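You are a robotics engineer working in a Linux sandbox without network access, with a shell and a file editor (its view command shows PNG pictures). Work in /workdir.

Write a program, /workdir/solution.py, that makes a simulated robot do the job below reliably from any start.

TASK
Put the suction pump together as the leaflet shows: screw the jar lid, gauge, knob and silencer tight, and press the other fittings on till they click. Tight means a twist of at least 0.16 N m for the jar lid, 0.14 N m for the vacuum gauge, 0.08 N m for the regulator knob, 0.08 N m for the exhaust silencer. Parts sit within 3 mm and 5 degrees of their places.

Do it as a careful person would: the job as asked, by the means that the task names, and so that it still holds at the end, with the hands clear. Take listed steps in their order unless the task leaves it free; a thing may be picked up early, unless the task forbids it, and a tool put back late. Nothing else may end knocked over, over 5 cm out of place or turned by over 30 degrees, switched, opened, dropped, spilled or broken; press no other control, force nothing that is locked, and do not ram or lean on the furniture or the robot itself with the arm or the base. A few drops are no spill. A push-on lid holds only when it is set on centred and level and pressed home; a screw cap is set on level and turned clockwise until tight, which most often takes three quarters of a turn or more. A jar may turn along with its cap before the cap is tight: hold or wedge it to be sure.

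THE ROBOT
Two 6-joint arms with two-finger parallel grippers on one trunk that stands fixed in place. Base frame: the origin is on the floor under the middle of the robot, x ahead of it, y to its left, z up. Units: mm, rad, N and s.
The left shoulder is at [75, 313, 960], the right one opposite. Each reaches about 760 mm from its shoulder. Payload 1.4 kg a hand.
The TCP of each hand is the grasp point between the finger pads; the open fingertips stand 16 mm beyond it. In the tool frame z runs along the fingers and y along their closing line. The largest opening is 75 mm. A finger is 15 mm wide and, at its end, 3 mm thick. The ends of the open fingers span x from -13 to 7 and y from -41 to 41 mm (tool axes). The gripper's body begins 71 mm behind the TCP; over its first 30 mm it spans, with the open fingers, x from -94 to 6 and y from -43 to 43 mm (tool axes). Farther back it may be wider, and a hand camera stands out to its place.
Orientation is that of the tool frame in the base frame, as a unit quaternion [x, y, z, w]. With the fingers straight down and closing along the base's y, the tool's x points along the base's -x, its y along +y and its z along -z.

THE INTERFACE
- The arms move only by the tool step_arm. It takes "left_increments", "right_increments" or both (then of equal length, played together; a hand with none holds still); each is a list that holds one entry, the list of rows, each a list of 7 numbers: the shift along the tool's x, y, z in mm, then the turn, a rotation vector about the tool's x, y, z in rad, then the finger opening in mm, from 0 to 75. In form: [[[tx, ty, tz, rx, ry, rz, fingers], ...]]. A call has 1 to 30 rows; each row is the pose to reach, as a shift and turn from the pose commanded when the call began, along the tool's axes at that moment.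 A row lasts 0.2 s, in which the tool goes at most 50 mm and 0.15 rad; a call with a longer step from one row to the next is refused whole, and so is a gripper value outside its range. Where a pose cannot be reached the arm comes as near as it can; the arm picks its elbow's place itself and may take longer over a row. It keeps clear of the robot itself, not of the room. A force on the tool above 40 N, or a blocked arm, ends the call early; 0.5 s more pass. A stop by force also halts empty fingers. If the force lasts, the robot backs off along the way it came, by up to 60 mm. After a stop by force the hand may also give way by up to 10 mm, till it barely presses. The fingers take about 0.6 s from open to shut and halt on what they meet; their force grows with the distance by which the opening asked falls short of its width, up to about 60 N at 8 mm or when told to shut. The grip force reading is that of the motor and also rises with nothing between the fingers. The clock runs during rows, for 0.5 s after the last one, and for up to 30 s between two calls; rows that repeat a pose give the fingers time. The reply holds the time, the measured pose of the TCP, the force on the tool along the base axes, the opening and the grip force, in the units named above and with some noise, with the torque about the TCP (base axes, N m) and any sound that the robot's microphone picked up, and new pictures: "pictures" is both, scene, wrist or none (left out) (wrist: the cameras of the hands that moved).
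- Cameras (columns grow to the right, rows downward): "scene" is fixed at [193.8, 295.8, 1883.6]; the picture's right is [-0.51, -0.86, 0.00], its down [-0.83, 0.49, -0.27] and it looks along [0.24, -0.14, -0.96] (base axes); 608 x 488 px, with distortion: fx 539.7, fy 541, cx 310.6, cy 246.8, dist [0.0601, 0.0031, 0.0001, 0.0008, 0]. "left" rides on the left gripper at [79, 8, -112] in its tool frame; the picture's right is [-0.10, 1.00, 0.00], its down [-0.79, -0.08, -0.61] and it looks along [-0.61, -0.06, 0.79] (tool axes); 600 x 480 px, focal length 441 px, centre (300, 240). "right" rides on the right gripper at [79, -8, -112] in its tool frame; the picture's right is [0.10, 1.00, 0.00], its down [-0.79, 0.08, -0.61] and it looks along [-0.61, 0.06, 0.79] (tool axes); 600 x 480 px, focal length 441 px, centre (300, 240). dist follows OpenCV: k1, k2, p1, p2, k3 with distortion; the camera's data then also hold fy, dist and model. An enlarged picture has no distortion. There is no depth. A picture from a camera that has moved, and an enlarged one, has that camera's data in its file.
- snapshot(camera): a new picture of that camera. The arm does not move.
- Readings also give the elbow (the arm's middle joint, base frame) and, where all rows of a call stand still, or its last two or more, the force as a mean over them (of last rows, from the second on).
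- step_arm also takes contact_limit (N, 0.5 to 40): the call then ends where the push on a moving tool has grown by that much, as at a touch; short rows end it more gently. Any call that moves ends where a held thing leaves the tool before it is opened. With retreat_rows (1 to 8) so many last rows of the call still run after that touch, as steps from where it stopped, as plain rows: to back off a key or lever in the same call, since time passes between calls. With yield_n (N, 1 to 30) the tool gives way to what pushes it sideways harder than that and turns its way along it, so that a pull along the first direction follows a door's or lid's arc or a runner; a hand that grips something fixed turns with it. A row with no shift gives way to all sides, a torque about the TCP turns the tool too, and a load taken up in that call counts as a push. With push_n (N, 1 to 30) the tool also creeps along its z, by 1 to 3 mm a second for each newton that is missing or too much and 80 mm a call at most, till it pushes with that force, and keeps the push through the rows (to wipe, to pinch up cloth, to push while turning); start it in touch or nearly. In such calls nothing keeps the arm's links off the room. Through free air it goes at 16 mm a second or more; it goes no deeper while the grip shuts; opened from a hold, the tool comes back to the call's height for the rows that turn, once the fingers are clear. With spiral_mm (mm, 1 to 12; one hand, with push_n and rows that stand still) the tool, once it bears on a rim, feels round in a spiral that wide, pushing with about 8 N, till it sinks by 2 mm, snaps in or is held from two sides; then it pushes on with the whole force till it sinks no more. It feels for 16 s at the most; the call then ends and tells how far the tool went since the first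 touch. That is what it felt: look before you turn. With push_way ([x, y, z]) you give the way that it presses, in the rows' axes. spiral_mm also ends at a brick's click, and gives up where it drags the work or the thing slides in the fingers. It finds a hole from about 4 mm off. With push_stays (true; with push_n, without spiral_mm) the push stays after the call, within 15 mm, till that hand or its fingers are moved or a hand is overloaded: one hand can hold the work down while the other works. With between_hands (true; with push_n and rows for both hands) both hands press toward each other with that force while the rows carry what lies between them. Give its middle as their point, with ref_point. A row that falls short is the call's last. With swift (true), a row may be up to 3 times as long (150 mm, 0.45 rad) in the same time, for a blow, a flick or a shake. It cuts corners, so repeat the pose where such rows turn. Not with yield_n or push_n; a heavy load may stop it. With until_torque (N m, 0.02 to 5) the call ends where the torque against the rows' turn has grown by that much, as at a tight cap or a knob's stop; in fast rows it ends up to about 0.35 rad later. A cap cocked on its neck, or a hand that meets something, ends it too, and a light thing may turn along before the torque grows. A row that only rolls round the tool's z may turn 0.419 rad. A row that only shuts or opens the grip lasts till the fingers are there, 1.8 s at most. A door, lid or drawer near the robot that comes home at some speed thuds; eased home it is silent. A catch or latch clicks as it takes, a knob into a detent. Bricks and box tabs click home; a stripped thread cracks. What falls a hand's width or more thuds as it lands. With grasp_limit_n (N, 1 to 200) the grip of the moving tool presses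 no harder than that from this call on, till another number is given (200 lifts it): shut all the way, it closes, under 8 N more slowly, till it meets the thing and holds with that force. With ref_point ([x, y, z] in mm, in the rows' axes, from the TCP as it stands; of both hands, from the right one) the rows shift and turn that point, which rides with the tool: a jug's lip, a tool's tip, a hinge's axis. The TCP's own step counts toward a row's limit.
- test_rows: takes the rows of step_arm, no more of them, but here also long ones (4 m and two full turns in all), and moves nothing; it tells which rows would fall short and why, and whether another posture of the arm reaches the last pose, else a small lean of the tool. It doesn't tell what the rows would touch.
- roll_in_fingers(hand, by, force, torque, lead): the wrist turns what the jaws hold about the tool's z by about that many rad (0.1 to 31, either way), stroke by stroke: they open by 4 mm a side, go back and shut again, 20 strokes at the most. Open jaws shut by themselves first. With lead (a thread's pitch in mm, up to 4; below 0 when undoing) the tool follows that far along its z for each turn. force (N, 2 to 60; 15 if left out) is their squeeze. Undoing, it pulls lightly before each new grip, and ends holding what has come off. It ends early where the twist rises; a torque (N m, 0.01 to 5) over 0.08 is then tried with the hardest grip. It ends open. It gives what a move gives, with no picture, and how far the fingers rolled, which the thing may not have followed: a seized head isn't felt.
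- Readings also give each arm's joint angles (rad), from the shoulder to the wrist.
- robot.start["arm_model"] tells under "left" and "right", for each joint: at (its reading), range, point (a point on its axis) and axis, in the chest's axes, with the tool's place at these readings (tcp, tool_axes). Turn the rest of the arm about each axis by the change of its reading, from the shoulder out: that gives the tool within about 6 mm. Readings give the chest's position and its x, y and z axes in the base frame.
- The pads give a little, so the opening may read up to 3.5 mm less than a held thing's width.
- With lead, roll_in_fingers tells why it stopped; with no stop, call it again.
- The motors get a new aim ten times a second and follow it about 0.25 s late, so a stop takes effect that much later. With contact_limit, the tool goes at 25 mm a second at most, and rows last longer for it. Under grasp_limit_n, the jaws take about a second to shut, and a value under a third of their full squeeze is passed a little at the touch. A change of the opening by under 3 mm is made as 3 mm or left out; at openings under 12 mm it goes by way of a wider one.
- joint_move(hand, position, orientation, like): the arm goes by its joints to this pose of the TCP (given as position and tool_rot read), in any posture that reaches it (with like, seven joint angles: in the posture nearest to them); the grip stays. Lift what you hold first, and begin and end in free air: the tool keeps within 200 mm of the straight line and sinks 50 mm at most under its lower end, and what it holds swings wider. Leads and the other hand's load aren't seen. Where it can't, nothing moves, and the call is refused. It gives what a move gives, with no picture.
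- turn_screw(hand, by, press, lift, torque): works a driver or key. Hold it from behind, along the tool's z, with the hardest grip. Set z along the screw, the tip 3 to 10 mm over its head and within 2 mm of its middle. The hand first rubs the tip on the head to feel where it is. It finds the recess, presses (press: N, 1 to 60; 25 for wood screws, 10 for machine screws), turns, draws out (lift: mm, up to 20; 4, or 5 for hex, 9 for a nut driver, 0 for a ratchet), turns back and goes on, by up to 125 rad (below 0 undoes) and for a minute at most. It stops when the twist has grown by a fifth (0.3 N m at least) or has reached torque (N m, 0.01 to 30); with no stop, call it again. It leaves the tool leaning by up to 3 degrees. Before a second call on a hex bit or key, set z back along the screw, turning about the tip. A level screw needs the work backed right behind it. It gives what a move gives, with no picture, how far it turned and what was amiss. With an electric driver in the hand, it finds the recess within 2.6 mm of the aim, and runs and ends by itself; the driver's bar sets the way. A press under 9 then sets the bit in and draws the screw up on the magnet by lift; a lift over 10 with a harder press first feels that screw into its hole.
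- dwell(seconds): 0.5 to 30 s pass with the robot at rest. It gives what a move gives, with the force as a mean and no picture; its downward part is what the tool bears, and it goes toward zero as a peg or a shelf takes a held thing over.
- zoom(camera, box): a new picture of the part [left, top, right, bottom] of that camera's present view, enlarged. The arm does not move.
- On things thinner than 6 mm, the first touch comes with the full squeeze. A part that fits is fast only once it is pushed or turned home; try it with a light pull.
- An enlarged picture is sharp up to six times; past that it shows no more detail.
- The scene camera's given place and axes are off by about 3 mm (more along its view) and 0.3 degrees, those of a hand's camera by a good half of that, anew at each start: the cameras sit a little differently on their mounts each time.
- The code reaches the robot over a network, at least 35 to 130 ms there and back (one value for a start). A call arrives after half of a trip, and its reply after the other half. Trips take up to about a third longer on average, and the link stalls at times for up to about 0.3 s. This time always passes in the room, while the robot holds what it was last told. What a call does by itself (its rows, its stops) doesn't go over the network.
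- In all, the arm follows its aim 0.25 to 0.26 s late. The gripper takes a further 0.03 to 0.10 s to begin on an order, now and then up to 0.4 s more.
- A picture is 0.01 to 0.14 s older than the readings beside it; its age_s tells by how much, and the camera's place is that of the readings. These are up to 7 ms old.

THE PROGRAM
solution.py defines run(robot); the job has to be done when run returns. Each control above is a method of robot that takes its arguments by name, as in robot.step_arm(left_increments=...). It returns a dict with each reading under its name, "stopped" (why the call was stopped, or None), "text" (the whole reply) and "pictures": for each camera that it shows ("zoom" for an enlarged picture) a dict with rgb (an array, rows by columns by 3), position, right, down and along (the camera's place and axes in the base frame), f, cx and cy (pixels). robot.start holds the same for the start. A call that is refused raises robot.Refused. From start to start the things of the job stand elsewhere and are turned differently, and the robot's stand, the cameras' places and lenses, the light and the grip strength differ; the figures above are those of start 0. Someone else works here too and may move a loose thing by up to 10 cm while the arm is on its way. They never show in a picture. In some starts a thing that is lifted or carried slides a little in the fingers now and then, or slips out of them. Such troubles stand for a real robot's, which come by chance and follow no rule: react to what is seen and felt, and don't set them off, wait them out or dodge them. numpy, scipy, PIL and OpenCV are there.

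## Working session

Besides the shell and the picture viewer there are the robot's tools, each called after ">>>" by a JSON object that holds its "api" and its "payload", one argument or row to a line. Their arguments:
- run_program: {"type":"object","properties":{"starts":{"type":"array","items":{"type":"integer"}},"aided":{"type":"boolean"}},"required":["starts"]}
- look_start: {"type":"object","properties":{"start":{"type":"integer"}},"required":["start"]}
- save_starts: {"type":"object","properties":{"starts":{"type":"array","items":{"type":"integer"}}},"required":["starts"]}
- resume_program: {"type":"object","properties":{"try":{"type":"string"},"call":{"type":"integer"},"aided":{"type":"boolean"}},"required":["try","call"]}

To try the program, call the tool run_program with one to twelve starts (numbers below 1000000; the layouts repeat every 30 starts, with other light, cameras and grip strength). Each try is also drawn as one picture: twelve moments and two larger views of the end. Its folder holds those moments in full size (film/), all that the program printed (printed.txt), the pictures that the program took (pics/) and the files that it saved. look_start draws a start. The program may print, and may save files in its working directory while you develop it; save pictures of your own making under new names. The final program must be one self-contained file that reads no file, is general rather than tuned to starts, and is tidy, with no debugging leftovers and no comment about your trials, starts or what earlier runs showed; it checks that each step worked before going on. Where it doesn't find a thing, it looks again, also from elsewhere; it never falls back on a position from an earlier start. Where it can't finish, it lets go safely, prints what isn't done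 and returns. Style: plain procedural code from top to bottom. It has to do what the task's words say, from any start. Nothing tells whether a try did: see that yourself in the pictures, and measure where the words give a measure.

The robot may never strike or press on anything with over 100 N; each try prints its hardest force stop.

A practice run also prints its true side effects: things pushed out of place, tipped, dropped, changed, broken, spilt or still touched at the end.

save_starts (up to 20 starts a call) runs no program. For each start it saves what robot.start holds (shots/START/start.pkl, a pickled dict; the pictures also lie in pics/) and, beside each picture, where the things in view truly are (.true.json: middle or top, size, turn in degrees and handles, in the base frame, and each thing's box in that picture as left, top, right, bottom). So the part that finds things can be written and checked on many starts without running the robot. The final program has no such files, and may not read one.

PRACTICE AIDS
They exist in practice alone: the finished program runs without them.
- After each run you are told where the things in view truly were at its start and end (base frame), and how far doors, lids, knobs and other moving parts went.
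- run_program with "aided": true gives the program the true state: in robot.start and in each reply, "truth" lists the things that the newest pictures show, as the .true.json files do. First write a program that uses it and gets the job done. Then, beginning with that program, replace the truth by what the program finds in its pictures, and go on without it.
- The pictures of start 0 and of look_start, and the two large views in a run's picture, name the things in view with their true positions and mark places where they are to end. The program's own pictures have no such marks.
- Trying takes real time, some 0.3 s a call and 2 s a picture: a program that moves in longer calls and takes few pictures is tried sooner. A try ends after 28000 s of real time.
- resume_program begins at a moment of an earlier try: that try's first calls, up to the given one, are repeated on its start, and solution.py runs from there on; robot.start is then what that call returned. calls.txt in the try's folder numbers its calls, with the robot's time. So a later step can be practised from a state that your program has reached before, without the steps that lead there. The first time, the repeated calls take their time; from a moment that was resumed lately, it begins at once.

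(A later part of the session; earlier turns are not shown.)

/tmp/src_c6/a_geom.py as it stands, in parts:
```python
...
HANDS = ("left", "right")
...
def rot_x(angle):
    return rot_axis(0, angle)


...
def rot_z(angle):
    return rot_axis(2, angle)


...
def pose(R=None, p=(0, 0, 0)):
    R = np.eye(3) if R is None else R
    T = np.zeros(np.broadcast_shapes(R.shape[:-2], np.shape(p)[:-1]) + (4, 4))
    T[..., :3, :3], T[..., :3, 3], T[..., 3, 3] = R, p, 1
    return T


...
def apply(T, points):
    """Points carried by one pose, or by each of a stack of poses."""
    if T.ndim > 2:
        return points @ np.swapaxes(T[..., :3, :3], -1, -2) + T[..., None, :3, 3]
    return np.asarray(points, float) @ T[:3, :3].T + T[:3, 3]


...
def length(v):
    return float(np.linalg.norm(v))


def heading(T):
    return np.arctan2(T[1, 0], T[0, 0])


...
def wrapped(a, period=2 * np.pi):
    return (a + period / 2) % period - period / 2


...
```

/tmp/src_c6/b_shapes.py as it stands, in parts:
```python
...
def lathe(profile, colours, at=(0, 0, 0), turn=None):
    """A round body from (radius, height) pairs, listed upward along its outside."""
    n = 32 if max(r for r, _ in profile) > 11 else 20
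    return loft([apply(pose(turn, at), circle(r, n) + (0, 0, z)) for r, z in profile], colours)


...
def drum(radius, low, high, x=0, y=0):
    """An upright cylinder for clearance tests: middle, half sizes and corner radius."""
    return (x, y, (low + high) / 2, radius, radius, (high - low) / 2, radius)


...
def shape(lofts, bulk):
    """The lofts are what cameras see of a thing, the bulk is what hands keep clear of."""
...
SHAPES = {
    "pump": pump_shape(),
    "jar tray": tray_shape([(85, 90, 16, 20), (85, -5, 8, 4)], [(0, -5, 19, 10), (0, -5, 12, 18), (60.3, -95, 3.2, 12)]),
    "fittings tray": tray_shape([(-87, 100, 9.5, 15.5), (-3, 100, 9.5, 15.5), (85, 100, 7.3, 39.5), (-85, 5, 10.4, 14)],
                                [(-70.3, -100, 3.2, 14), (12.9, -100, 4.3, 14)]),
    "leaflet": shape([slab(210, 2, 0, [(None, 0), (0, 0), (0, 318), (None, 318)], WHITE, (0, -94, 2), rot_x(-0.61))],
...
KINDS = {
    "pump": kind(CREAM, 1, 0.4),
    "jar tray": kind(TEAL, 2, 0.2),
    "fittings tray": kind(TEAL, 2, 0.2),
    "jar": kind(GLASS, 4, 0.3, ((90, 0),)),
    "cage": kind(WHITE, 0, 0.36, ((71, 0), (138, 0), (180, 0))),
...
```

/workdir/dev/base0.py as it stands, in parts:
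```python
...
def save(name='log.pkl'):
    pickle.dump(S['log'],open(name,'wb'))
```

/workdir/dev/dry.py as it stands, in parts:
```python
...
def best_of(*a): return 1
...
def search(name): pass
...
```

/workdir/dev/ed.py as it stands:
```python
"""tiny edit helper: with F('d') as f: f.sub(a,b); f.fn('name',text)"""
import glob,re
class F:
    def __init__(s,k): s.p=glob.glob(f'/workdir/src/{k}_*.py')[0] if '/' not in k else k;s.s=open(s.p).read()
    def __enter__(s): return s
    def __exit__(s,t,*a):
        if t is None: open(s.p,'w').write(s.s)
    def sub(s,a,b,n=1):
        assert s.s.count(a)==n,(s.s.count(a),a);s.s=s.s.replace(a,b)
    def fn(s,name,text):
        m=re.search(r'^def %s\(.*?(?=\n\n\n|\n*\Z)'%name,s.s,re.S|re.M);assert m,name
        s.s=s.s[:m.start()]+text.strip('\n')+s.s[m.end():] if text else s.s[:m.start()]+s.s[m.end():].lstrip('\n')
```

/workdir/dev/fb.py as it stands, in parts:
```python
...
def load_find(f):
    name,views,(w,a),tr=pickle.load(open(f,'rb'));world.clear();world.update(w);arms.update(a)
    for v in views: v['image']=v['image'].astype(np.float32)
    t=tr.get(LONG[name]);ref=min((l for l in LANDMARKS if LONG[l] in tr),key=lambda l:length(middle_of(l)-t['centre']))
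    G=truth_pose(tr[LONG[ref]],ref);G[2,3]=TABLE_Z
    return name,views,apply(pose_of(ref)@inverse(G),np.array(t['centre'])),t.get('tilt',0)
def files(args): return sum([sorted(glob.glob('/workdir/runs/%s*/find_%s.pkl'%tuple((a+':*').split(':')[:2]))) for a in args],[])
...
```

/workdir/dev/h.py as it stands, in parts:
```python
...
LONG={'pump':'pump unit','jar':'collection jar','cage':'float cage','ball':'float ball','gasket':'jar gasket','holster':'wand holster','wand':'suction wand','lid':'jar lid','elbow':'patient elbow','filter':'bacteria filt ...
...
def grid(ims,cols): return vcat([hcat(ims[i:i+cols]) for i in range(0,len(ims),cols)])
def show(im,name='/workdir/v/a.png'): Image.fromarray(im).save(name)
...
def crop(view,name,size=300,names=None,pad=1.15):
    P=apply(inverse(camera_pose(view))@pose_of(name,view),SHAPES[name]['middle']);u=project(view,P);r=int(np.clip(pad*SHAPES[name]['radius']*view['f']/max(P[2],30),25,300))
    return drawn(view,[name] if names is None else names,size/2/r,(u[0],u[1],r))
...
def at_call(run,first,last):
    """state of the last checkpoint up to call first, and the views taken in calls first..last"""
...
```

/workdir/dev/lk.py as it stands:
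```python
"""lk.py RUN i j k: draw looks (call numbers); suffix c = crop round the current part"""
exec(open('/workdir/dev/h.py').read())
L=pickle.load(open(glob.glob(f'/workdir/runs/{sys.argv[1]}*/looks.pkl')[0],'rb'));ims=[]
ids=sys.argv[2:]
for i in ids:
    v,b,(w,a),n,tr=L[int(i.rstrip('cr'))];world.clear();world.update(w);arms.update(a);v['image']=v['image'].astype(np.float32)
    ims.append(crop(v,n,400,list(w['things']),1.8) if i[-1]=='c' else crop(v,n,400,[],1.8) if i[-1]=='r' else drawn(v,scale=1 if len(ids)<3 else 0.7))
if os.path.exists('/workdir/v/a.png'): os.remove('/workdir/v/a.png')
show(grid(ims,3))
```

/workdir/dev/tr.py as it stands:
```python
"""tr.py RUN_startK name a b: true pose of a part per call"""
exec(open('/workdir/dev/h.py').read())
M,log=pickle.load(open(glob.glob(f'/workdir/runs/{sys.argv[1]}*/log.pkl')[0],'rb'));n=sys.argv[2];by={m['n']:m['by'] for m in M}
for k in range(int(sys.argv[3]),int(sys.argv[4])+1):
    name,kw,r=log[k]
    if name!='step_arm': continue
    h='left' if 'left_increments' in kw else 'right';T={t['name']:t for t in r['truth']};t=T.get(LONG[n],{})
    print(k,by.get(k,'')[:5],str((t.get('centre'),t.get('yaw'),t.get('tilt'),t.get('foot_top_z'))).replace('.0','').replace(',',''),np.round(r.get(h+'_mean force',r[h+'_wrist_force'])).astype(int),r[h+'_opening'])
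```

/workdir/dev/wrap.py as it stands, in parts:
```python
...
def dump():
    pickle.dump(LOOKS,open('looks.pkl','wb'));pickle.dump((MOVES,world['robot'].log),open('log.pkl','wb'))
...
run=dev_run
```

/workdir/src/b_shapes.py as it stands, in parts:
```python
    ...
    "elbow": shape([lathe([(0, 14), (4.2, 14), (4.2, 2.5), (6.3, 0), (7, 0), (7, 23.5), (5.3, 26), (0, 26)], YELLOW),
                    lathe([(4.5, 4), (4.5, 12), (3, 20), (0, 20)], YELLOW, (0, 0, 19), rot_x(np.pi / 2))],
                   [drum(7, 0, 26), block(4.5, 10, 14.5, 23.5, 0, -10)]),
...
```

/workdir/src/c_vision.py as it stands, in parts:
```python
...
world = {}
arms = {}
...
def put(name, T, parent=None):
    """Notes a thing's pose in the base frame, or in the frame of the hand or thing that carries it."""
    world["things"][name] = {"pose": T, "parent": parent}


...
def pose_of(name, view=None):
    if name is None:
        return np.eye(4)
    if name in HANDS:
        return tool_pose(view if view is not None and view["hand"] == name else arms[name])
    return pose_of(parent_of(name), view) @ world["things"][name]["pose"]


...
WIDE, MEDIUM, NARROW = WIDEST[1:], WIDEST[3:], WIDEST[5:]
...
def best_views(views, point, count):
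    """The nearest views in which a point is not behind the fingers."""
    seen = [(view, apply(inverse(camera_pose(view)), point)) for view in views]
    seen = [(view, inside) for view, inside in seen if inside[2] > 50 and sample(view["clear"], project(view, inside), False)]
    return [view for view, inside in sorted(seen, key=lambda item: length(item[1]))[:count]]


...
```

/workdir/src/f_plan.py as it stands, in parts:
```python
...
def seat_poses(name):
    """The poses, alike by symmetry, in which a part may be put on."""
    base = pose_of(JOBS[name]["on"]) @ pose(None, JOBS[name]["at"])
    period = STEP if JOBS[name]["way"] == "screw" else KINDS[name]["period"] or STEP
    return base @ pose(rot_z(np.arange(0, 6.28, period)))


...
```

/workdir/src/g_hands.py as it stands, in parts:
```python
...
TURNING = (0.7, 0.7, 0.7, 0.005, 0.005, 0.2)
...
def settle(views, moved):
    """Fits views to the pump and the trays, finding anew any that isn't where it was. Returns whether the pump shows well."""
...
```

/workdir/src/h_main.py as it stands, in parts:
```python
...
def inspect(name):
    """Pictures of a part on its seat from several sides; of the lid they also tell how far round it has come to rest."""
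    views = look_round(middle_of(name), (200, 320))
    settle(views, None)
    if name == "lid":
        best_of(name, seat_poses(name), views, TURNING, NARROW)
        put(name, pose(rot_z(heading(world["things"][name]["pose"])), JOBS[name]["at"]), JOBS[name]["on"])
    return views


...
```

View /workdir/v/a.png

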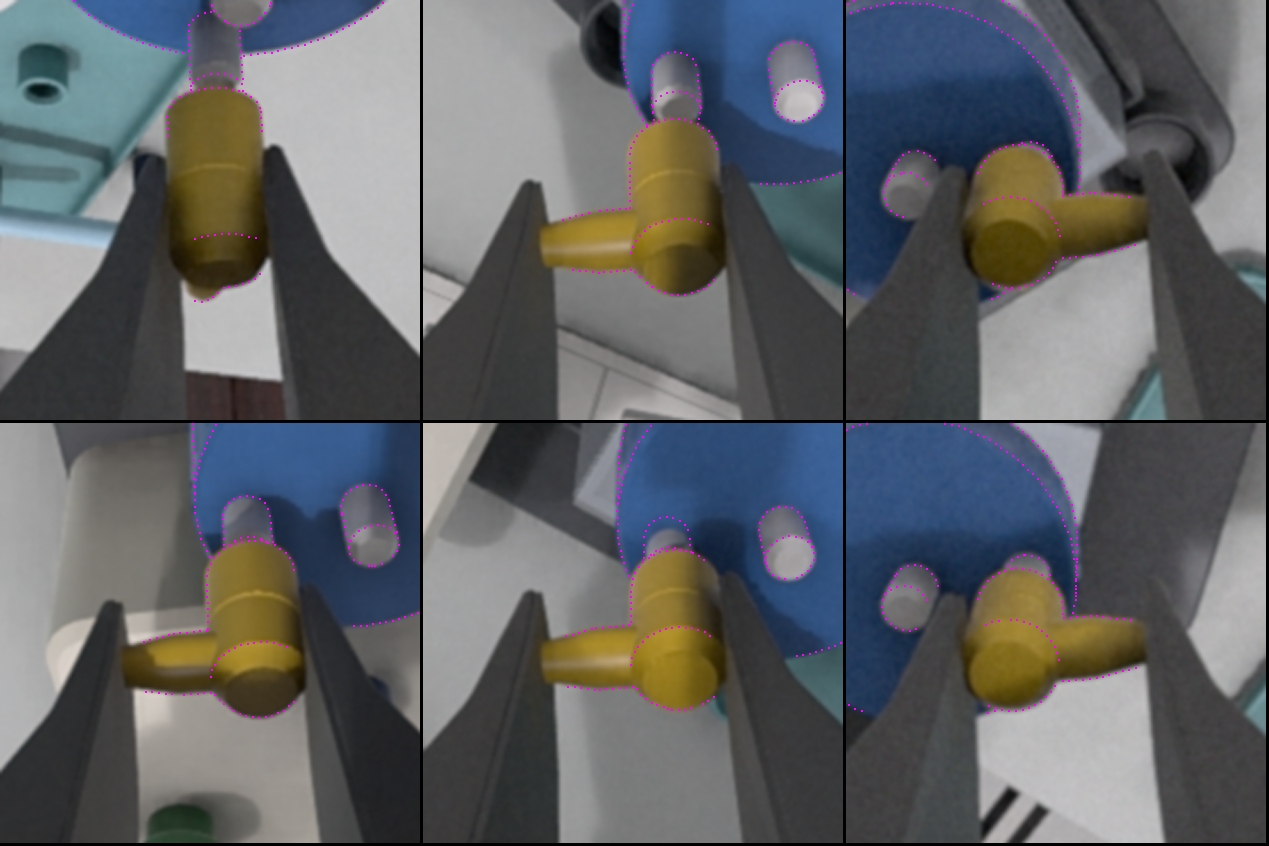

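```bash
cd /workdir && awk '/== lid/{p=1} /== silencer/{p=0} p' runs/039_start49/o.txt | cut -c1-160 | tail -5; cat > /tmp/a.py <<'E'
exec(open('/workdir/dev/h.py').read())
M,log=pickle.load(open('/workdir/runs/039_start49/log.pkl','rb'));last=None
for k,(name,kw,r) in log.items():
    T={t['name']:t for t in r.get('truth',[])}
    if k>185 and 'jar lid' in T and 'pump unit' in T and 'collection jar' in T:
        x=(T['jar lid']['yaw'],T['collection jar']['yaw'],T['pump unit']['yaw'],T['jar lid']['centre'],T['jar lid']['tilt'])
        if x!=last: print(k,x)
        last=x
print([k for k in range(185,204) if log[k][0]=='snapshot'])
E
python /tmp/a.py | head -20; sed -n 120,140p dev/h.py
```

```text
 372 #177 turn False 180/180 Mz 0.05 grip 21.1
 385 #181 turn False 179/180 Mz 0.07 grip 21.2
 399 #187 turn True 138/180 Mz 0.04 grip 21.3
 409 #193 turn True 2/180 Mz -0.01 grip 23.7
   seat lid 0.54  d[-1  0  0] tilt 0/0
186 (49.0, 96.0, -83.0, [434.0, 248.0, 870.0], 0)
188 (50.0, 96.0, -83.0, [434.0, 247.0, 870.0], 0)
191 (50.0, 96.0, -83.0, [435.0, 247.0, 870.0], 0)
192 (50.0, 97.0, -83.0, [435.0, 247.0, 870.0], 0)
302 (50.0, 97.0, -83.0, [434.0, 247.0, 870.0], 0)
475 (51.0, 97.0, -83.0, [432.0, 246.0, 870.0], 1)
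476 (51.0, 97.0, -83.0, [434.0, 247.0, 870.0], 0)
505 (51.0, 97.0, -83.0, [434.0, 246.0, 870.0], 0)
507 (51.0, 97.0, -83.0, [434.0, 247.0, 870.0], 0)
[197, 199, 201, 203]
        for t in r.get('truth',[]): truth[t['name']]=t
        if name!='snapshot': take_in(r)
        elif n>=first: views.append(make_view(kw['camera'],r['pictures'][kw['camera']]));views[-1]['n']=n
    return truth,views
```

```bash
cd /workdir && cat > dev/ly.py <<'E'
"""lid turn: replays the inspection"""
exec(open('/workdir/dev/h.py').read())
import re
def lid_views(d):
    t=open(d+'/o.txt').read();end=int(re.search(r'#(\d+) == silencer',t)[1])
    truth,views=at_call(d.split('/')[-1],end-7,end)
    return truth,views
def lid_err(tr): return round(float(np.degrees(wrapped(heading(pose_of('lid'))-heading(pose_of('pump'))-np.radians(tr['jar lid']['yaw']-tr['pump unit']['yaw'])))),1)
if __name__=='__main__':
  for d in sorted(sum([glob.glob(f'/workdir/runs/{a}*') for a in sys.argv[1:]],[])):
    tr,views=lid_views(d);look_round=lambda *a:views
    inspect('lid');print(d[-11:],len(views),lid_err(tr))
  show(grid([crop(v,'lid',320,['lid'],1.1) for v in views],4))
E
python dev/ly.py 039_start49
```

```text
039_start49 4 0.5
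```

View /workdir/v/a.png

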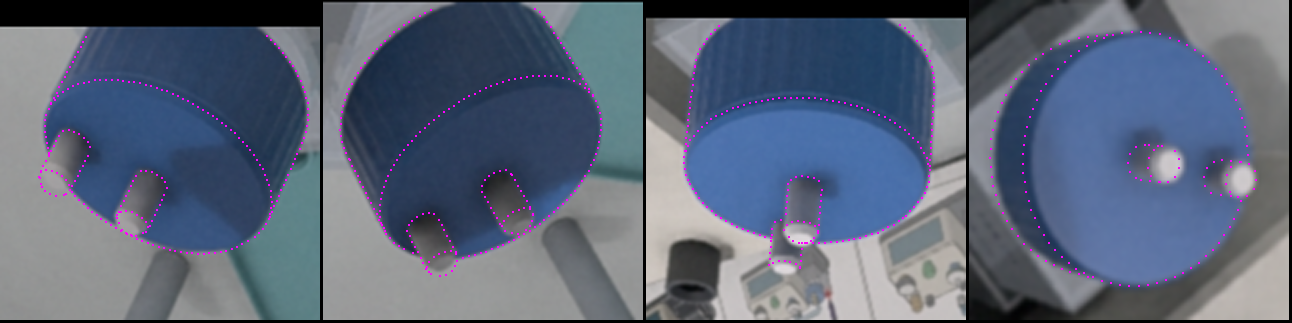

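```bash
cd /workdir && cat > /tmp/a.py <<'E'
__name__='x';exec(open('/workdir/dev/ly.py').read())
d='/workdir/runs/039_start49'
for k in sorted(int(f.split('cp_')[1][:-4]) for f in glob.glob(d+'/cp_*.pkl')):
    if 200<k<440:
        (w,a),_,tr=pickle.load(open(f'{d}/cp_{k}.pkl','rb'));world.clear();world.update(w);arms.update(a);print(k,lid_err(tr),end='; ')
tr,views=lid_views(d);settle(views,None)
print()
for T in seat_poses('lid'):
    s=best_of('lid',[T],views,TURNING,NARROW);print('%.3f'%s,lid_err(tr),end='; ')
E
python /tmp/a.py; python dev/ly.py 039 037 | tr '\n' ';'
```

```text
203 -6.1; 206 -6.1; 210 -6.1; 213 -6.1; 223 -6.1; 232 -6.1; 241 -6.1; 254 -6.1; 286 -6.1; 294 -6.1; 307 -6.1; 368 -6.1; 374 -6.1; 386 -6.1; 415 -6.1; 420 -6.1; 433 -6.1; 434 -6.1; 439 -6.1; 
0.486 -38.8; 0.498 -22.8; 0.540 -5.4; 0.542 0.5; 0.528 9.2; 0.513 20.6; 0.490 44.3; 0.488 68.8; 0.493 77.5; 0.511 92.9; 0.500 106.3; 0.488 129.9; 0.487 133.1; 0.480 155.0; 0.482 173.0; 0.482 179.2; 0.474 -169.0; 0.478 -146.9; 0.480 -134.1; 0.478 -118.3; 0.479 -101.8; 0.481 -83.6; 0.474 -75.8; 0.484 -54.9; 037_start31 4 -0.9;037_start35 4 -0.8;037_start36 4 0.6;037_start38 4 -2.7;039_start40 4 -1.2;039_start42 4 -0.7;039_start43 4 0.0;039_start44 4 -0.1;039_start45 4 0.7;039_start46 4 -0.9;039_start47 4 -0.1;039_start48 4 -1.5;039_start49 4 0.5;
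```

```bash
cd /workdir && sed -n 1,94p src/b_shapes.py | cut -c1-160 | grep -v '^$'
```

```text
# ---------------------------------------------------------------- shapes of the things
TABLE_Z = 740.0
(BARE, TEAL, CREAM, DARK, BLUE, BRASS, WHITE, GREY, GLASS, RED, ORANGE, YELLOW, GREEN, PURPLE, SKY, BRONZE, STEEL,
 BLACK, CASE) = range(19)
def loft(rings, colours):
    """A skin of quads over successive rings of points, with one colour or one for each band."""
    rings = np.array(rings, float)
    count, n = rings.shape[:2]
    beside = np.roll(rings, -1, 1)
    quads = np.stack([rings[:-1], beside[:-1], beside[1:], rings[1:]], 2).reshape(-1, 4, 3)
    normals = unit(np.cross(quads[:, 2] - quads[:, 0], quads[:, 3] - quads[:, 1]))
    colour = np.repeat(np.broadcast_to(colours, count - 1), n)
    index = np.arange(len(quads)).reshape(count - 1, n)
    faces = np.vstack([np.c_[index[1:].ravel(), index[:-1].ravel()], np.c_[np.roll(index, 1, 1).ravel(), index.ravel()]])
    sharp = ((normals[faces[:, 0]] * normals[faces[:, 1]]).sum(1) < 0.88) | (colour[faces[:, 0]] != colour[faces[:, 1]])
    return {"quads": quads, "normals": normals, "colour": colour, "faces": faces, "sharp": sharp,
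            "a": np.vstack([rings[1:-1].reshape(-1, 3), rings[:-1].reshape(-1, 3)]),
            "b": np.vstack([beside[1:-1].reshape(-1, 3), rings[1:].reshape(-1, 3)])}
def circle(radius, n):
    t = np.arange(n) * 2 * np.pi / n
    return (1 + (np.pi / n) ** 2 / 3) * radius * np.c_[np.cos(t), np.sin(t), np.zeros(n)]
def lathe(profile, colours, at=(0, 0, 0), turn=None):
    """A round body from (radius, height) pairs, listed upward along its outside."""
    n = 32 if max(r for r, _ in profile) > 11 else 20
    return loft([apply(pose(turn, at), circle(r, n) + (0, 0, z)) for r, z in profile], colours)
def slab(half_x, half_y, corner, profile, colours, at=(0, 0, 0), turn=None):
    """A box with rounded corners from (inset, height) pairs; an inset of None closes a face."""
    n = 6 if corner else 1
    t = (np.arange(4)[:, None] * np.pi / 2 + np.linspace(0, np.pi / 2, n)).ravel()
    signs = np.repeat([[1, 1], [-1, 1], [-1, -1], [1, -1]], n, 0)
    rings = []
    for inset, z in profile:
        xy = np.zeros((4 * n, 2))
        if inset is not None:
            r = max(corner - inset, 0) if corner else 0
            xy = signs * (half_x - inset - r, half_y - inset - r) + r * np.c_[np.cos(t), np.sin(t)]
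        rings.append(apply(pose(turn, at), np.c_[xy, np.full(4 * n, z)]))
    return loft(rings, colours)
def socket(outer, mouth, bore, height, colour, at):
    return lathe([(bore, 0), (outer, 0), (outer, height), (mouth, height), (bore, height - mouth + bore - 0.1),
                  (bore, 0), (outer, 0)], colour, at)
def peg(radius, height, colour, at):
    return lathe([(0, 0), (radius, 0), (radius, height - 1.8), (radius - 1.3, height), (0, height)], colour, at)
def drum(radius, low, high, x=0, y=0):
    """An upright cylinder for clearance tests: middle, half sizes and corner radius."""
    return (x, y, (low + high) / 2, radius, radius, (high - low) / 2, radius)
def block(half_x, half_y, low, high, x=0, y=0, corner=0):
    return (x, y, (low + high) / 2, half_x, half_y, (high - low) / 2, corner)
def shape(lofts, bulk):
    """The lofts are what cameras see of a thing, the bulk is what hands keep clear of."""
    starts = np.cumsum([0] + [len(piece["quads"]) for piece in lofts])
    whole = {key: np.concatenate([piece[key] for piece in lofts]) for key in lofts[0]}
    whole["faces"] = np.concatenate([piece["faces"] + start for piece, start in zip(lofts, starts)])
    corners = np.unique(whole["quads"].reshape(-1, 3).round(2), axis=0)
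    middle = (corners.min(0) + corners.max(0)) / 2
    whole.update(groups=list(zip(starts[:-1], starts[1:])), bulk=np.array(bulk, float), corners=corners, middle=middle,
                 radius=np.linalg.norm(corners - middle, axis=1).max())
    return whole
BASE, DECK = 20.3, 103.8
POCKET, HOLSTER_SOCKET, FILTER_PORT = (-87.8, 0.0, BASE), (-111.8, 54.0, BASE), (-4.8, 0.0, DECK)
KNOB_STUD, GAUGE_STUD, SILENCER_STUD = (38.1, -50.0, DECK), (102.0, -42.0, DECK), (108.0, 24.0, DECK)
HANDLE_SOCKETS = ((3.2, 59.9, DECK), (87.1, 59.9, DECK))
def pump_shape():
    lofts = [slab(134.8, 74.8, 13, [(None, 4.5), (0, 4.5), (0, 18), (2, BASE), (None, BASE)], DARK),
             slab(86.4, 74, 13, [(None, BASE), (0, BASE), (0, DECK - 4), (3.3, DECK), (None, DECK)], CREAM, (47.5, 0, 0)),
             slab(32.3, 32.3, 0, [(3.9, 0), (0, 0), (0, 34.7), (1, 34.7), (3.9, 31.7), (3.9, 0), (0, 0)], DARK, POCKET),
             socket(15.8, 14.8, 12.2, 24.7, DARK, HOLSTER_SOCKET), socket(10.7, 8.6, 6.2, 12.2, BLUE, FILTER_PORT),
             peg(3.9, 11.4, BRASS, KNOB_STUD), peg(6.1, 11.4, BRASS, GAUGE_STUD), peg(5, 11.4, BRASS, SILENCER_STUD)]
    lofts += [socket(9.2, 8.4, 5.8, 15.1, DARK, at) for at in HANDLE_SOCKETS]
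    bulk = [block(135, 75, 0, 21, corner=13), block(86.5, 74, 0, DECK, 47.6, 0, 13), block(32.3, 32.3, 0, 55, *POCKET[:2]),
```

```bash
cd /workdir && cat > /tmp/a.py <<'E'
__name__='x';exec(open('/workdir/dev/ly.py').read())
_o=outline;ONLY=[0]
def outline(view,solid,*a,**k):
    l=_o(view,solid,*a,**k)
    return {k:v[l['inner']==WHITE] for k,v in l.items()} if ONLY[0] else l
for d in sorted(glob.glob('/workdir/runs/03[79]*')):
    ONLY[0]=0;tr,views=lid_views(d);settle(views,None);o=[]
    best_of('lid',seat_poses('lid'),views,TURNING,NARROW);o.append(lid_err(tr));T=pose_of('lid')
    best_of('lid',[T],views,TURNING,NARROW*4);o.append(lid_err(tr))
    ONLY[0]=1
    s=best_of('lid',seat_poses('lid'),views,TURNING,MEDIUM);o.append(lid_err(tr))
    print(d[-11:],o,'%.2f'%s)
E
python /tmp/a.py
```

```text
037_start31 [-0.9, -0.9, -0.4] 0.38
037_start35 [-0.8, -0.6, -0.5] 0.28
037_start36 [0.6, 0.5, 0.9] 0.32
037_start38 [-2.7, -3.6, -2.2] 0.37
039_start40 [-1.2, -1.4, -0.9] 0.24
039_start42 [-0.7, -0.9, -0.5] 0.25
039_start43 [0.0, -0.4, 0.0] 0.28
039_start44 [-0.1, -0.1, -0.3] 0.34
039_start45 [0.7, 0.7, 1.4] 0.36
039_start46 [-0.9, -0.5, -1.1] 0.29
039_start47 [-0.1, 0.6, 0.5] 0.33
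039_start48 [-1.5, -1.6, -1.4] 0.46
039_start49 [0.5, 0.3, 0.9] 0.32
```

```bash
cd /workdir && cat > /tmp/a.py <<'E'
exec(open('/workdir/dev/h.py').read())
import copy
D=[]
for d in sorted(glob.glob('/workdir/runs/03[5679]*/looks.pkl')):
    L=pickle.load(open(d,'rb'));c=[(d.split('/')[3][-2:],x) for k,x in L.items() if x[3]=='elbow' and x[2][0]['things'].get('elbow',{}).get('parent') in HANDS]
    if c and '036_start37' not in d: D.append(c[-1])
pickle.dump(D,open('/tmp/el.pkl','wb'))
E
python /tmp/a.py; cat > /tmp/b.py <<'E'
exec(open('/workdir/dev/h.py').read())
import copy
D=pickle.load(open('/tmp/el.pkl','rb'))
print([s for s,_ in D])
for z,r0,r1,x1 in ((19,4.5,3,12),(18.5,4.5,3,12),(18,4.5,3,12),(18.5,4.2,3,12),(18.5,4.2,3.3,12),(18.5,4.5,3.3,12),(18.5,4.2,3,14),(18.5,4.5,3,10)):
    SHAPES['elbow']=shape([lathe([(0, 14), (4.2, 14), (4.2, 2.5), (6.3, 0), (7, 0), (7, 23.5), (5.3, 26), (0, 26)], YELLOW),
                    lathe([(r0, 4), (r0, x1), (r1, 20), (0, 20)], YELLOW, (0, 0, z), rot_x(np.pi / 2))],[drum(7, 0, 26)])
    E=[];S=[];G=[]
    for s,(v,b,(w,a),n,tr) in copy.deepcopy(D):
        world.clear();world.update(w);arms.update(a);v['image']=v['image'].astype(np.float32)
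        for _ in range(2): sh=best_of('elbow',[pose_of('elbow')],[v],(1,.3,1,.006,.02,.02),MEDIUM)
        S.append(sh);E.append(np.degrees(wrapped(heading(pose_of(n))-heading(pose_of('pump'))-np.radians(tr[LONG[n]]['yaw']-tr['pump unit']['yaw']))));G.append(round(world['things'][n]['pose'][1,1]))
    print(z,r0,r1,x1,'%.3f'%np.mean(S),np.round(E,1),'%.2f'%np.sqrt(np.mean(np.square(E))))
print(G)
E
python /tmp/b.py
```

```text
['34', '41', '33', '31', '35', '36', '38', '40', '42', '43', '44', '45', '46', '47', '48', '49']
19 4.5 3 12 0.624 [-1.6  2.2  2.3 -0.5 -1.3  0.9  1.1 -0.8 -2.   0.1  2.3 -1.8  2.1  1.4 -0.9  1.8] 1.59
18.5 4.5 3 12 0.623 [-2.3  3.6  1.7 -0.5 -2.   0.8  1.5 -0.8 -1.6  0.4  3.9 -2.5  3.8  3.  -1.7  3.2] 2.35
18 4.5 3 12 0.614 [-3.1  4.9  1.3 -0.5 -2.9  0.9  2.  -0.8 -1.3  0.6  5.3 -3.   5.1  4.3 -2.4  4.4] 3.15
18.5 4.2 3 12 0.609 [-2.3  3.6  1.5 -0.5 -2.2  0.9  1.5 -0.8 -1.5  0.4  3.7 -2.3  3.6  2.8 -1.5  3. ] 2.27
18.5 4.2 3.3 12 0.608 [-2.3  3.5  1.7 -0.5 -2.   0.9  1.6 -0.8 -1.8  0.2  3.7 -2.3  3.7  2.8 -1.6  3. ] 2.29
18.5 4.5 3.3 12 0.614 [-2.4  3.6  1.8 -0.5 -2.1  0.8  1.9 -0.7 -1.9  0.1  3.9 -2.4  3.8  3.  -1.7  3.1] 2.40
18.5 4.2 3 14 0.615 [-2.2  3.5  1.8 -0.5 -2.   0.9  1.5 -0.8 -1.7  0.4  3.8 -2.4  3.7  2.9 -1.7  3.1] 2.32
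18.5 4.5 3 10 0.619 [-2.3  3.6  1.5 -0.5 -2.1  0.8  1.5 -0.8 -1.5  0.4  3.7 -2.4  3.7  2.8 -1.6  3. ] 2.29
[-1, 1, 0, 0, -1, 0, 0, 0, 0, 0, 1, -1, 1, 1, -1, 1]
```

```bash
cd /workdir && cat > /tmp/e1.py <<'E'
exec(open('/workdir/dev/ed.py').read())
with F('b') as f: f.sub("YELLOW, (0, 0, 19), rot_x","YELLOW, (0, 0, 19.7), rot_x")
with F('h') as f: f.sub('''        best_of(name, seat_poses(name), views, TURNING, NARROW)
''','''        best_of(name, seat_poses(name), views, TURNING, NARROW)
        best_of(name, pose_of(name) @ pose(rot_z(np.array([-0.15, 0, 0.15]))), views, TURNING, NARROW * 4)
''')
E
python /tmp/e1.py; awk '/== holster/{p=1} /== pipe/{p=0} p' runs/039_start44/o.txt | cut -c1-160; python dev/tr.py 039_start44 holster 458 490;  python dev/lk.py 039_start44 462c 467c 472c
```

```text
1021 #449 == holster None
1021 #449 grasp left 0 -11 8 None
1026 #451 look l pump 0.00/0 d[ 2 -1  0] tilt 1/0 e3
1033 #456 trim [ 0.4 -4.1 -2.2] -> [ 0.5 -0.4  0.4] 1.0deg 4
1034 #457 took 23.1 0.59/167 d[ 0 -1  1] tilt 0/0
1036 #458 == holster left
1039 #460 look l pump 0.73/179 held 0.33/152 d[ 0  0 -1] tilt 0/0 e7
1042 #462 look l pump 0.74/182 held 0.29/157 d[-1 -3  2] tilt 3/0 e5
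1047 #464 trim [ 1.5  5.5 -2.4] -> [-0.1  0.5 -1.2] 1.6deg 2
1054 #466 lead_in False [ 1.2 -0.8 26.2] F [4. 1. 5.]
1056 #468 look l pump 0.71/174 held 0.34/165 d[-1 -5  3] tilt 1/4 e3
1056 #468 trim [-0.1 -0.1 -0.6] -> [-0.1 -0.1 -0.6] 0.7deg 0
1064 #470 lead_in False [ 1.6 -1.4 28.6] F [4. 1. 6.]
1066 #472 look l pump 0.73/174 held 0.33/137 d[ -2 -10   7] tilt 3/4 e3
1072 #476 trim [ 0.6  4.2 -1.7] -> [ 0.1  2.9 -1.7] 1.6deg 4
1079 #478 lead_in False [ 0.2 -5.5 31. ] F [2. 1. 6.]
1081 #480 look l pump 0.70/194 held 0.43/174 d[0 0 0] tilt 8/8 e3
1086 #484 trim [ -3.2 -15.2   1.9] -> [ 0.3  0.3 -2.2] 0.9deg 4
1094 #486 lead_in False [ 5.4 -0.9 25.4] F [3. 0. 5.]
1096 #488 look l pump 0.70/181 held 0.30/152 d[ 0 -1  1] tilt 0/0 e5
1100 #490 trim [-4.4 -1.4 -0.1] -> [-0.2 -0.2 -1.4] 0.6deg 2
1104 #492 lead_in True [-0.6  0.4 -0.1] F [-0.  1.  2.]
1105 #493 bear 11 [-0.6  2.  -1.2] 0.3deg F [ 1. -0.  8.]
1106 #494 bear 0 [-0.   0.7  0.6] 0.3deg F [-1.  1.  3.]
1109 #496 == holster pump
1109 #497 look l pump 0.72/156 d[-1 -1  0] tilt 0/0 e7
   seat holster 0.66  d[-1 -1  0] tilt 0/0
458 glide ([550 430 832] -90 0 [789 874]) [-1  0 -1] 23.1
459 trave ([518 201 850] -130 0 [807 892]) [4 0 0] 23.1
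461 glide ([517 201 833] -131 0 [790 875]) [0 0 1] 23.1
463 trim ([518 205 831] -130 1 [789 874]) [-1  0 -1] 23.1
464 trim ([518 206 831] -129 1 [788 874]) [1 0 0] 23.1
465 glide ([519 207 827] -130 2 [784 870]) [ 2  1 11] 23.1
466 glide ([518 206 827] -131 3 [784 870]) [4 1 5] 23.1
467 glide ([518 207 830] -131 4 [786 873]) [0 0 1] 23.1
469 glide ([519 207 827] -131 4 [784 871]) [ 2  1 12] 23.1
470 glide ([519 206 827] -131 4 [784 871]) [4 1 6] 23.1
471 glide ([519 208 827] -131 4 [784 871]) [0 0 0] 23.1
473 trim ([519 207 827] -130 6 [783 871]) [0 1 5] 23.1
474 trim ([519 207 827] -130 6 [783 871]) [-3 -1  1] 23.1
475 trim ([519 207 827] -130 6 [783 871]) [0 0 1] 23.1
476 trim ([519 207 827] -130 6 [783 871]) [-1 -1  2] 23.1
477 glide ([518 207 827] -131 6 [783 871]) [ 2  1 13] 23.1
478 glide ([518 206 827] -131 6 [783 871]) [2 1 6] 23.1
479 glide ([520 212 828] -131 8 [784 872]) [-2  0  3] 23.1
481 trim ([519 203 836] -126 1 [793 878]) [0 0 0] 23.1
482 trim ([517 202 834] -129 0 [791 876]) [-3  0  0] 23.1
483 trim ([518 202 834] -129 0 [791 876]) [-1  0 -1] 23.1
484 trim ([521 202 833] -126 1 [791 876]) [0 1 0] 23.1
485 glide ([522 201 827] -131 1 [784 870]) [0 1 7] 23.1
486 glide ([522 201 827] -131 2 [784 870]) [3 0 5] 23.1
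487 glide ([520 203 832] -131 0 [790 875]) [0 0 2] 23.1
489 trim ([516 203 833] -133 0 [790 875]) [-2  0 -2] 23.1
490 trim ([517 202 833] -131 1 [791 876]) [0 1 0] 23.1Traceback (most recent call last):
  File "/workdir/dev/lk.py", line 6, in <module>
    v,b,(w,a),n,tr=L[int(i.rstrip('cr'))];world.clear();world.update(w);arms.update(a);v['image']=v['image'].astype(np.float32)
                   ~^^^^^^^^^^^^^^^^^^^^^
KeyError: 467
```

```bash
cd /workdir && python dev/lk.py 039_start44 460c 462c 462r 468c 472c 488c
```

```text
(no output)
```

View /workdir/v/a.png

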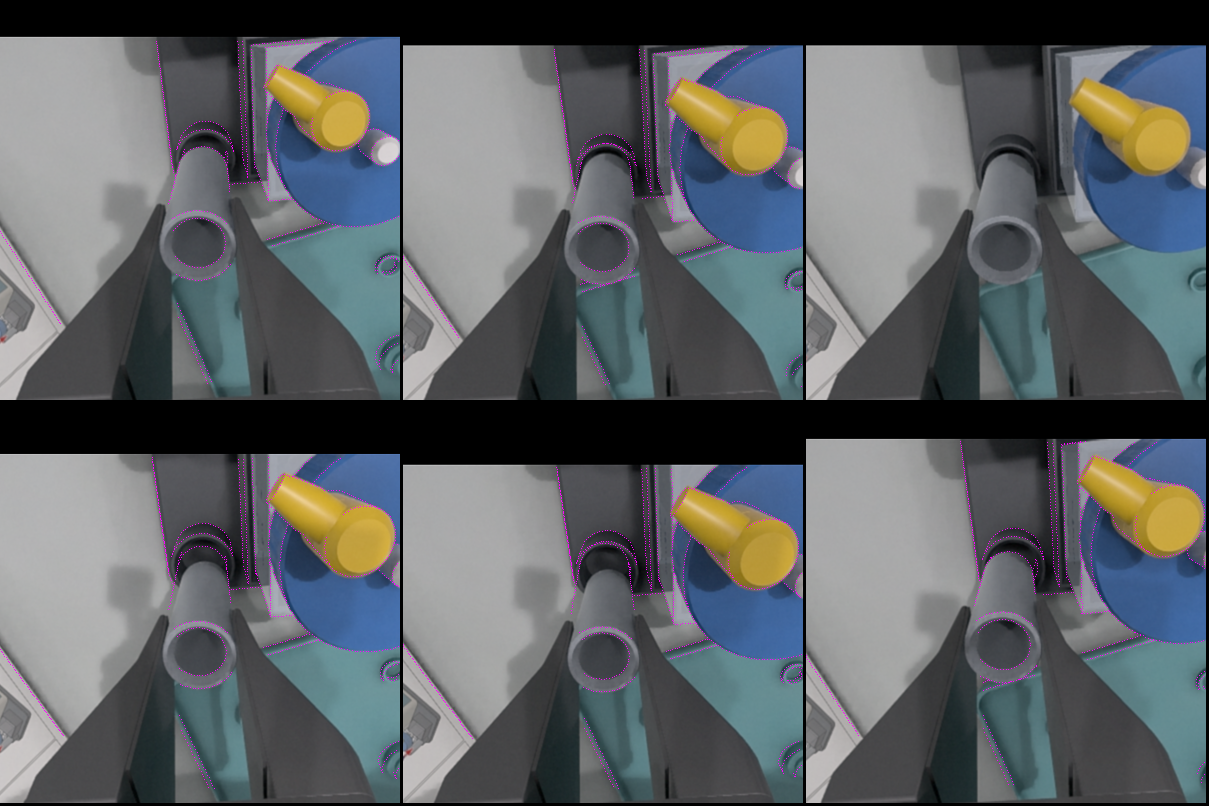

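```bash
cd /workdir && ls runs/039*/find_* | wc -l; cat > dev/ft.py <<'E'
"""ft.py k: for each saved search, fit from the true centre and tilt; stores the true pose"""
__name__='x';exec(open('/workdir/dev/fb.py').read())
for f in files(sys.argv[2:])[int(sys.argv[1])::2]:
    g=f.replace('find_','true_')
    if os.path.exists(g): continue
    name,views,c,tl=load_find(f);near=best_views(views,c,4);put(name,np.eye(4))
    spins=np.arange(0,KINDS[name]['period']-0.01,np.pi/4) if KINDS[name]['period'] and tl>5 else [0]
    Ps=[pose(R,c-R@SHAPES[name]['middle']) for a in np.arange(0,6.28,np.pi/8) for s in spins for R in [rot_z(a)@rot_x(np.radians(tl))@rot_z(s)]]
    if near:
        r=[(best_of(name,[T],near,(3,3,3,.1,.1,.3),(9,4,2)),pose_of(name)) for T in Ps];r.sort(key=lambda x:-x[0])
        s=best_of(name,[T for _,T in r[:4]],near,(3,3,3,.1,.1,.3),MEDIUM)
    else: s=0
    pickle.dump((s,pose_of(name)),open(g,'wb'))
E
export OMP_NUM_THREADS=1 OPENBLAS_NUM_THREADS=1; time (python dev/ft.py 0 035 036 037 038 039 & python dev/ft.py 1 035 036 037 038 039; wait)
cat > /tmp/a.py <<'E'
__name__='x';exec(open('/workdir/dev/fb.py').read())
o=[];last=None
for f in sorted(files(['035','036','037','038','039']),key=lambda f:(f.split('/')[3],int(f.split('_')[-1][:-4]))):
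    name,views,c,tl=load_find(f);s,T=pickle.load(open(f.replace('find_','true_'),'rb'));r=f.split('/')[3]
    if r!=last: print('\n'+r,end=': ');last=r
    print(f.split('_')[-1][:-4],name,'%d/%d'%(len(best_views(views,c,99)),len(views)),tl,'%.2f'%s,'' if length(apply(T,SHAPES[name]['middle'])-c)<6 else 'OFF',end='| ')
E
python /tmp/a.py
```

```text
16

035_start34: 186 lid 4/4 0 0.60 | 648 handle 4/4 90 0.47 | 
035_start41: 110 cage 3/4 71 0.67 | 376 gauge 4/4 180 0.47 | 470 filter 4/4 44 0.56 | 593 handle 4/4 88 0.43 | 
036_start37: 282 knob 4/4 0 0.67 | 
037_start31: 382 gauge 4/4 0 0.57 | 463 elbow 4/4 90 0.64 | 
037_start36: 98 jar 2/4 0 0.53 | 
038_start32: 96 jar 4/4 76 0.41 | 154 jar 11/32 76 0.45 | 212 jar 6/28 76 0.56 | 238 silencer 4/4 90 0.70 | 297 silencer 14/32 90 0.70 | 355 silencer 10/28 90 0.75 | 374 knob 4/4 0 0.70 | 470 gauge 2/4 54 0.50 | 532 filter 3/4 133 0.69 | 591 filter 14/32 133 0.57 | 649 filter 11/28 133 0.44 | 664 holster 4/4 90 0.44 | 714 pipe 1/4 97 0.55 | 744 pipe 1/4 92 0.81 | 752 pipe 4/4 92 0.59 | 810 pipe 12/32 92 0.59 | 826 pipe 4/4 90 0.54 | 884 pipe 13/32 90 0.55 | 942 pipe 9/28 90 0.57 | 961 wand 4/4 80 0.62 | 969 wand 4/4 80 0.64 | 977 wand 4/4 80 0.67 | 986 wand 4/4 80 0.67 | 994 wand 4/4 80 0.50 | 1002 wand 4/4 80 0.67 | 1033 handle 0/4 180 0.00 OFF| 1092 handle 4/32 180 0.58 | 
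038_start39: 241 jar 4/4 90 0.52 | 292 cage 4/4 53 0.58 | 351 cage 11/32 53 0.56 | 409 cage 6/28 53 0.64 | 426 lid 4/4 0 0.60 | 502 silencer 4/4 90 0.37 | 530 silencer 4/4 90 0.60 | 592 knob 4/4 0 0.36 OFF| 610 knob 4/4 73 0.55 | 689 knob 3/4 90 0.54 | 700 knob 4/4 90 0.40 | 732 gauge 4/4 0 0.39 | 771 gauge 4/4 0 0.34 | 788 gauge 4/4 54 0.54 | 841 elbow 4/4 90 0.68 | 892 filter 4/4 45 0.31 | 951 filter 10/32 45 0.50 | 967 filter 0/4 90 0.00 OFF| 1026 filter 7/32 90 0.44 | 1084 filter 7/28 90 0.45 | 1117 holster 3/4 96 0.35 | 1176 holster 11/32 96 0.37 | 1234 holster 8/28 96 0.52 | 1245 holster 4/4 96 0.40 | 1262 holster 4/4 90 0.39 | 1292 pipe 4/4 3 0.47 | 1319 pipe 2/4 31 0.48 | 1378 pipe 7/32 31 0.51 | 1401 pipe 4/4 97 0.56 | 1460 handle 4/4 3 0.43 | 1489 handle 3/4 90 0.53 | 1499 handle 4/4 90 0.52 | 
039_start40: 560 holster 4/4 90 0.47 | 570 holster 0/4 90 0.00 OFF| 629 holster 8/32 90 0.53 | 687 holster 8/28 90 0.54 | 745 holster 8/28 90 0.52 | 855 holster 8/28 90 0.54 | 
039_start46: 288 knob 1/4 0 0.65 | 
039_start48: 90 jar 4/4 0 0.40 | 109 jar 4/4 0 0.44 | 
039_start49: 223 silencer 4/4 90 0.31 | 547 handle 4/4 2 0.33 | 606 handle 13/32 2 0.36 | 624 handle 1/4 2 0.16 | 684 handle 11/32 2 0.33 OFF| 742 handle 10/28 2 0.37 OFF| 800 handle 9/28 2 0.40 | 
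real	2m18.755s
user	4m30.223s
sys	0m2.329s
```

```bash
cd /workdir && awk '/== holster/{p=1} /#570/{p=0} p' runs/039_start40/o.txt | cut -c1-140 | head -36; python dev/tr.py 039_start40 holster 538 548; echo; awk '/== handle/{p=1} p' runs/039_start49/o.txt | cut -c1-140 | head -22;  python dev/tr.py 039_start49 handle 607 615
```

```text
1158 #517 == holster None
1158 #517 grasp left 3 48 23 set down
1174 #520 look l pump 0.00/0 d[ 3  1 -1] tilt 0/0 e0
1178 #523 trim [-1.4 -2.5 -2.3] -> [ 1.  -0.9  0.3] 0.5deg 2
1180 #524 took 22.9 0.50/190 d[9 0 0] tilt 1/0
1182 #525 == holster left
1194 #527 look l pump 0.53/95 held 0.24/154 d[ 3 -2 -1] tilt 2/1 e2
1203 #531 == holster None
1203 #531 grasp right 0 -33 11 None
1218 #535 look r pump 0.66/303 d[ 2 -1  0] tilt 0/0 e6
1224 #538 trim [ 2.3 -4.1 -1.5] -> [ 0.3 -0.9 -0.1] 0.9deg 2
1226 #539 took 22.9 0.44/132 d[-1  1  0] tilt 0/0
1228 #540 == holster right
1240 #543 look r pump 0.71/228 held 0.55/106 d[ 1  9 -2] tilt 15/1 e3
holster: the way is out of the right arm's reach
1244 #544 == holster right
1249 #546 look r pump 0.61/268 held 0.05/150 d[-1 10 -3] tilt 1/15 e8
1257 #550 == holster None
1257 #550 grasp right 0 -33 12 None
1261 #552 look r pump 0.59/311 d[  7 -24  31] tilt 0/90 e5
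holster: the holster doesn't show where it was
1261 #552 == holster None
1278 #560 found True 4 d[ 236 -226 -102] tilt 90/90 [409.0, -24.0, 855.0] 90
1278 #560 == holster None
1278 #560 grasp right 2 -70 7 set down
1286 #562 look r pump 0.65/58 d[ 236 -227 -103] tilt 90/90 e3
holster: the holster doesn't show where it was
1286 #562 == holster None
1395 #629 == holster MISSING
1494 #687 found False 28  [409.0, -24.0, 855.0] 90
1494 #687 == holster MISSING
1593 #745 found False 28  [409.0, -24.0, 855.0] 90
1593 #745 == pipe None
1593 #745 grasp right 3 110 18 hand over
1608 #747 look r pump 0.00/0 d[0 1 0] tilt 98/97 e1
1611 #749 trim [ 0.4 -3.4 -0.3] -> [-0.7  0.  -0.9] 0.3deg 1
538 trim ([424 -23 886] 20 0 [843 928]) [-1  0 -1] 49.7
539 set_g ([424 -23 886] 20 0 [843 928]) [-1  0  0] 22.9
540 glide ([424 -23 930] 20 0 [887 972]) [-1 -1 -2] 22.9
541  ([530 10 958] -100 61 [922 993]) [-5 -3 -2] 22.9
542 trave ([585 -52 845] 137 1 [802 887]) [-1  0  0] 22.9
544 glide ([584 -52 875] 137 1 [832 918]) [-6 -1  0] 22.9
545 trave ([418 -58 927] 149 15 [882 972]) [4 0 0] 22.9
547 glide ([416 -59 899] 149 16 [854 945]) [1 0 1] 22.9
548 glide ([417 -59 889] 149 16 [844 935]) [1 0 2] 22.9

1209 #536 == handle None
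1209 #536 grasp right 2 55 23 hand over
1221 #539 look r pump 0.58/158 d[-5 -4 -1] tilt 3/0 e6
handle: the handle doesn't show where it was
1221 #539 == handle None
1236 #547 found False 4  [497.0, -125.0, 777.0] 2
1340 #606 found True 32 d[0 1 2] tilt 1/2 [497.0, -125.0, 777.0] 2
1340 #606 == handle None
1340 #606 grasp right 1 -11 13 hand over and back
1363 #608 look r pump 0.00/0 d[-3  0  2] tilt 1/2 e2
1365 #609 trim [ 0.3  1.3 -0.1] -> [ 0.3  1.3 -0.1] 0.4deg 0
1367 #610 took 17.9 0.27/360 d[-3 -2  1] tilt 1/2
1370 #611 == handle right
handle: the right arm didn't get where it was sent
1373 #612 == handle right
1379 #613 TEXT heard: thud stopped in row 18 (right hand): the held thing left the tool; the commanded pose is now the measured one
handle: the right arm was stopped in row 18 (right hand): the held thing left the tool; the commanded pose is now the measured one
1381 #615 == handle MISSING
1402 #624 found False 4  [445.0, -66.0, 777.0] 2
1507 #684 found False 32  [445.0, -66.0, 777.0] 2
1507 #684 == handle MISSING
1619 #742 found False 28  [445.0, -66.0, 777.0] 2
607 trave ([497 -125 777] -96 2 [745 810]) [-4 -1  0] 41.9
609 glide ([497 -125 777] -96 2 [745 810]) [1 0 0] 41.9
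610 set_g ([497 -125 778] -96 0 [745 810]) [-1  0  1] 17.9
611 glide ([501 -128 809] -99 1 [776 842]) [ 0  0 -5] 17.8
612 trave ([383 -91 965] -89 26 [920 1011]) [10  0  0] 18.2
613  ([440 -66 844] -85 24 [794 894]) [2 0 1] 0.2
```

```bash
cd /workdir && python dev/tr.py 039_start49 "fittings tray" 609 616; python - <<'E'
import subprocess,shutil
from PIL import Image
import numpy as np
subprocess.run('python dev/lk.py 039_start49 539c 608c'.split());a=np.array(Image.open('v/a.png'))
subprocess.run('python dev/lk.py 039_start40 543c'.split());b=np.array(Image.open('v/a.png'))
h=min(len(a),len(b));Image.fromarray(np.hstack([a[:h],b[:h]])).save('v/a.png')
E
```

```text
609 glide ([393 -158 762] -96 0 [740 784]) [1 0 0] 41.9
610 set_g ([392 -158 762] -96 0 [740 784]) [-1  0  1] 17.9
611 glide ([394 -156 790] -100 2 [760 819]) [ 0  0 -5] 17.8
612 trave ([295 -121 904] -90 26 [796 1012]) [10  0  0] 18.2
613  ([343 -109 812] -85 24 [740 884]) [2 0 1] 0.2
616 trave ([346 -113 762] -89 0 [740 784]) [ 2  1 -1] 74.6
```

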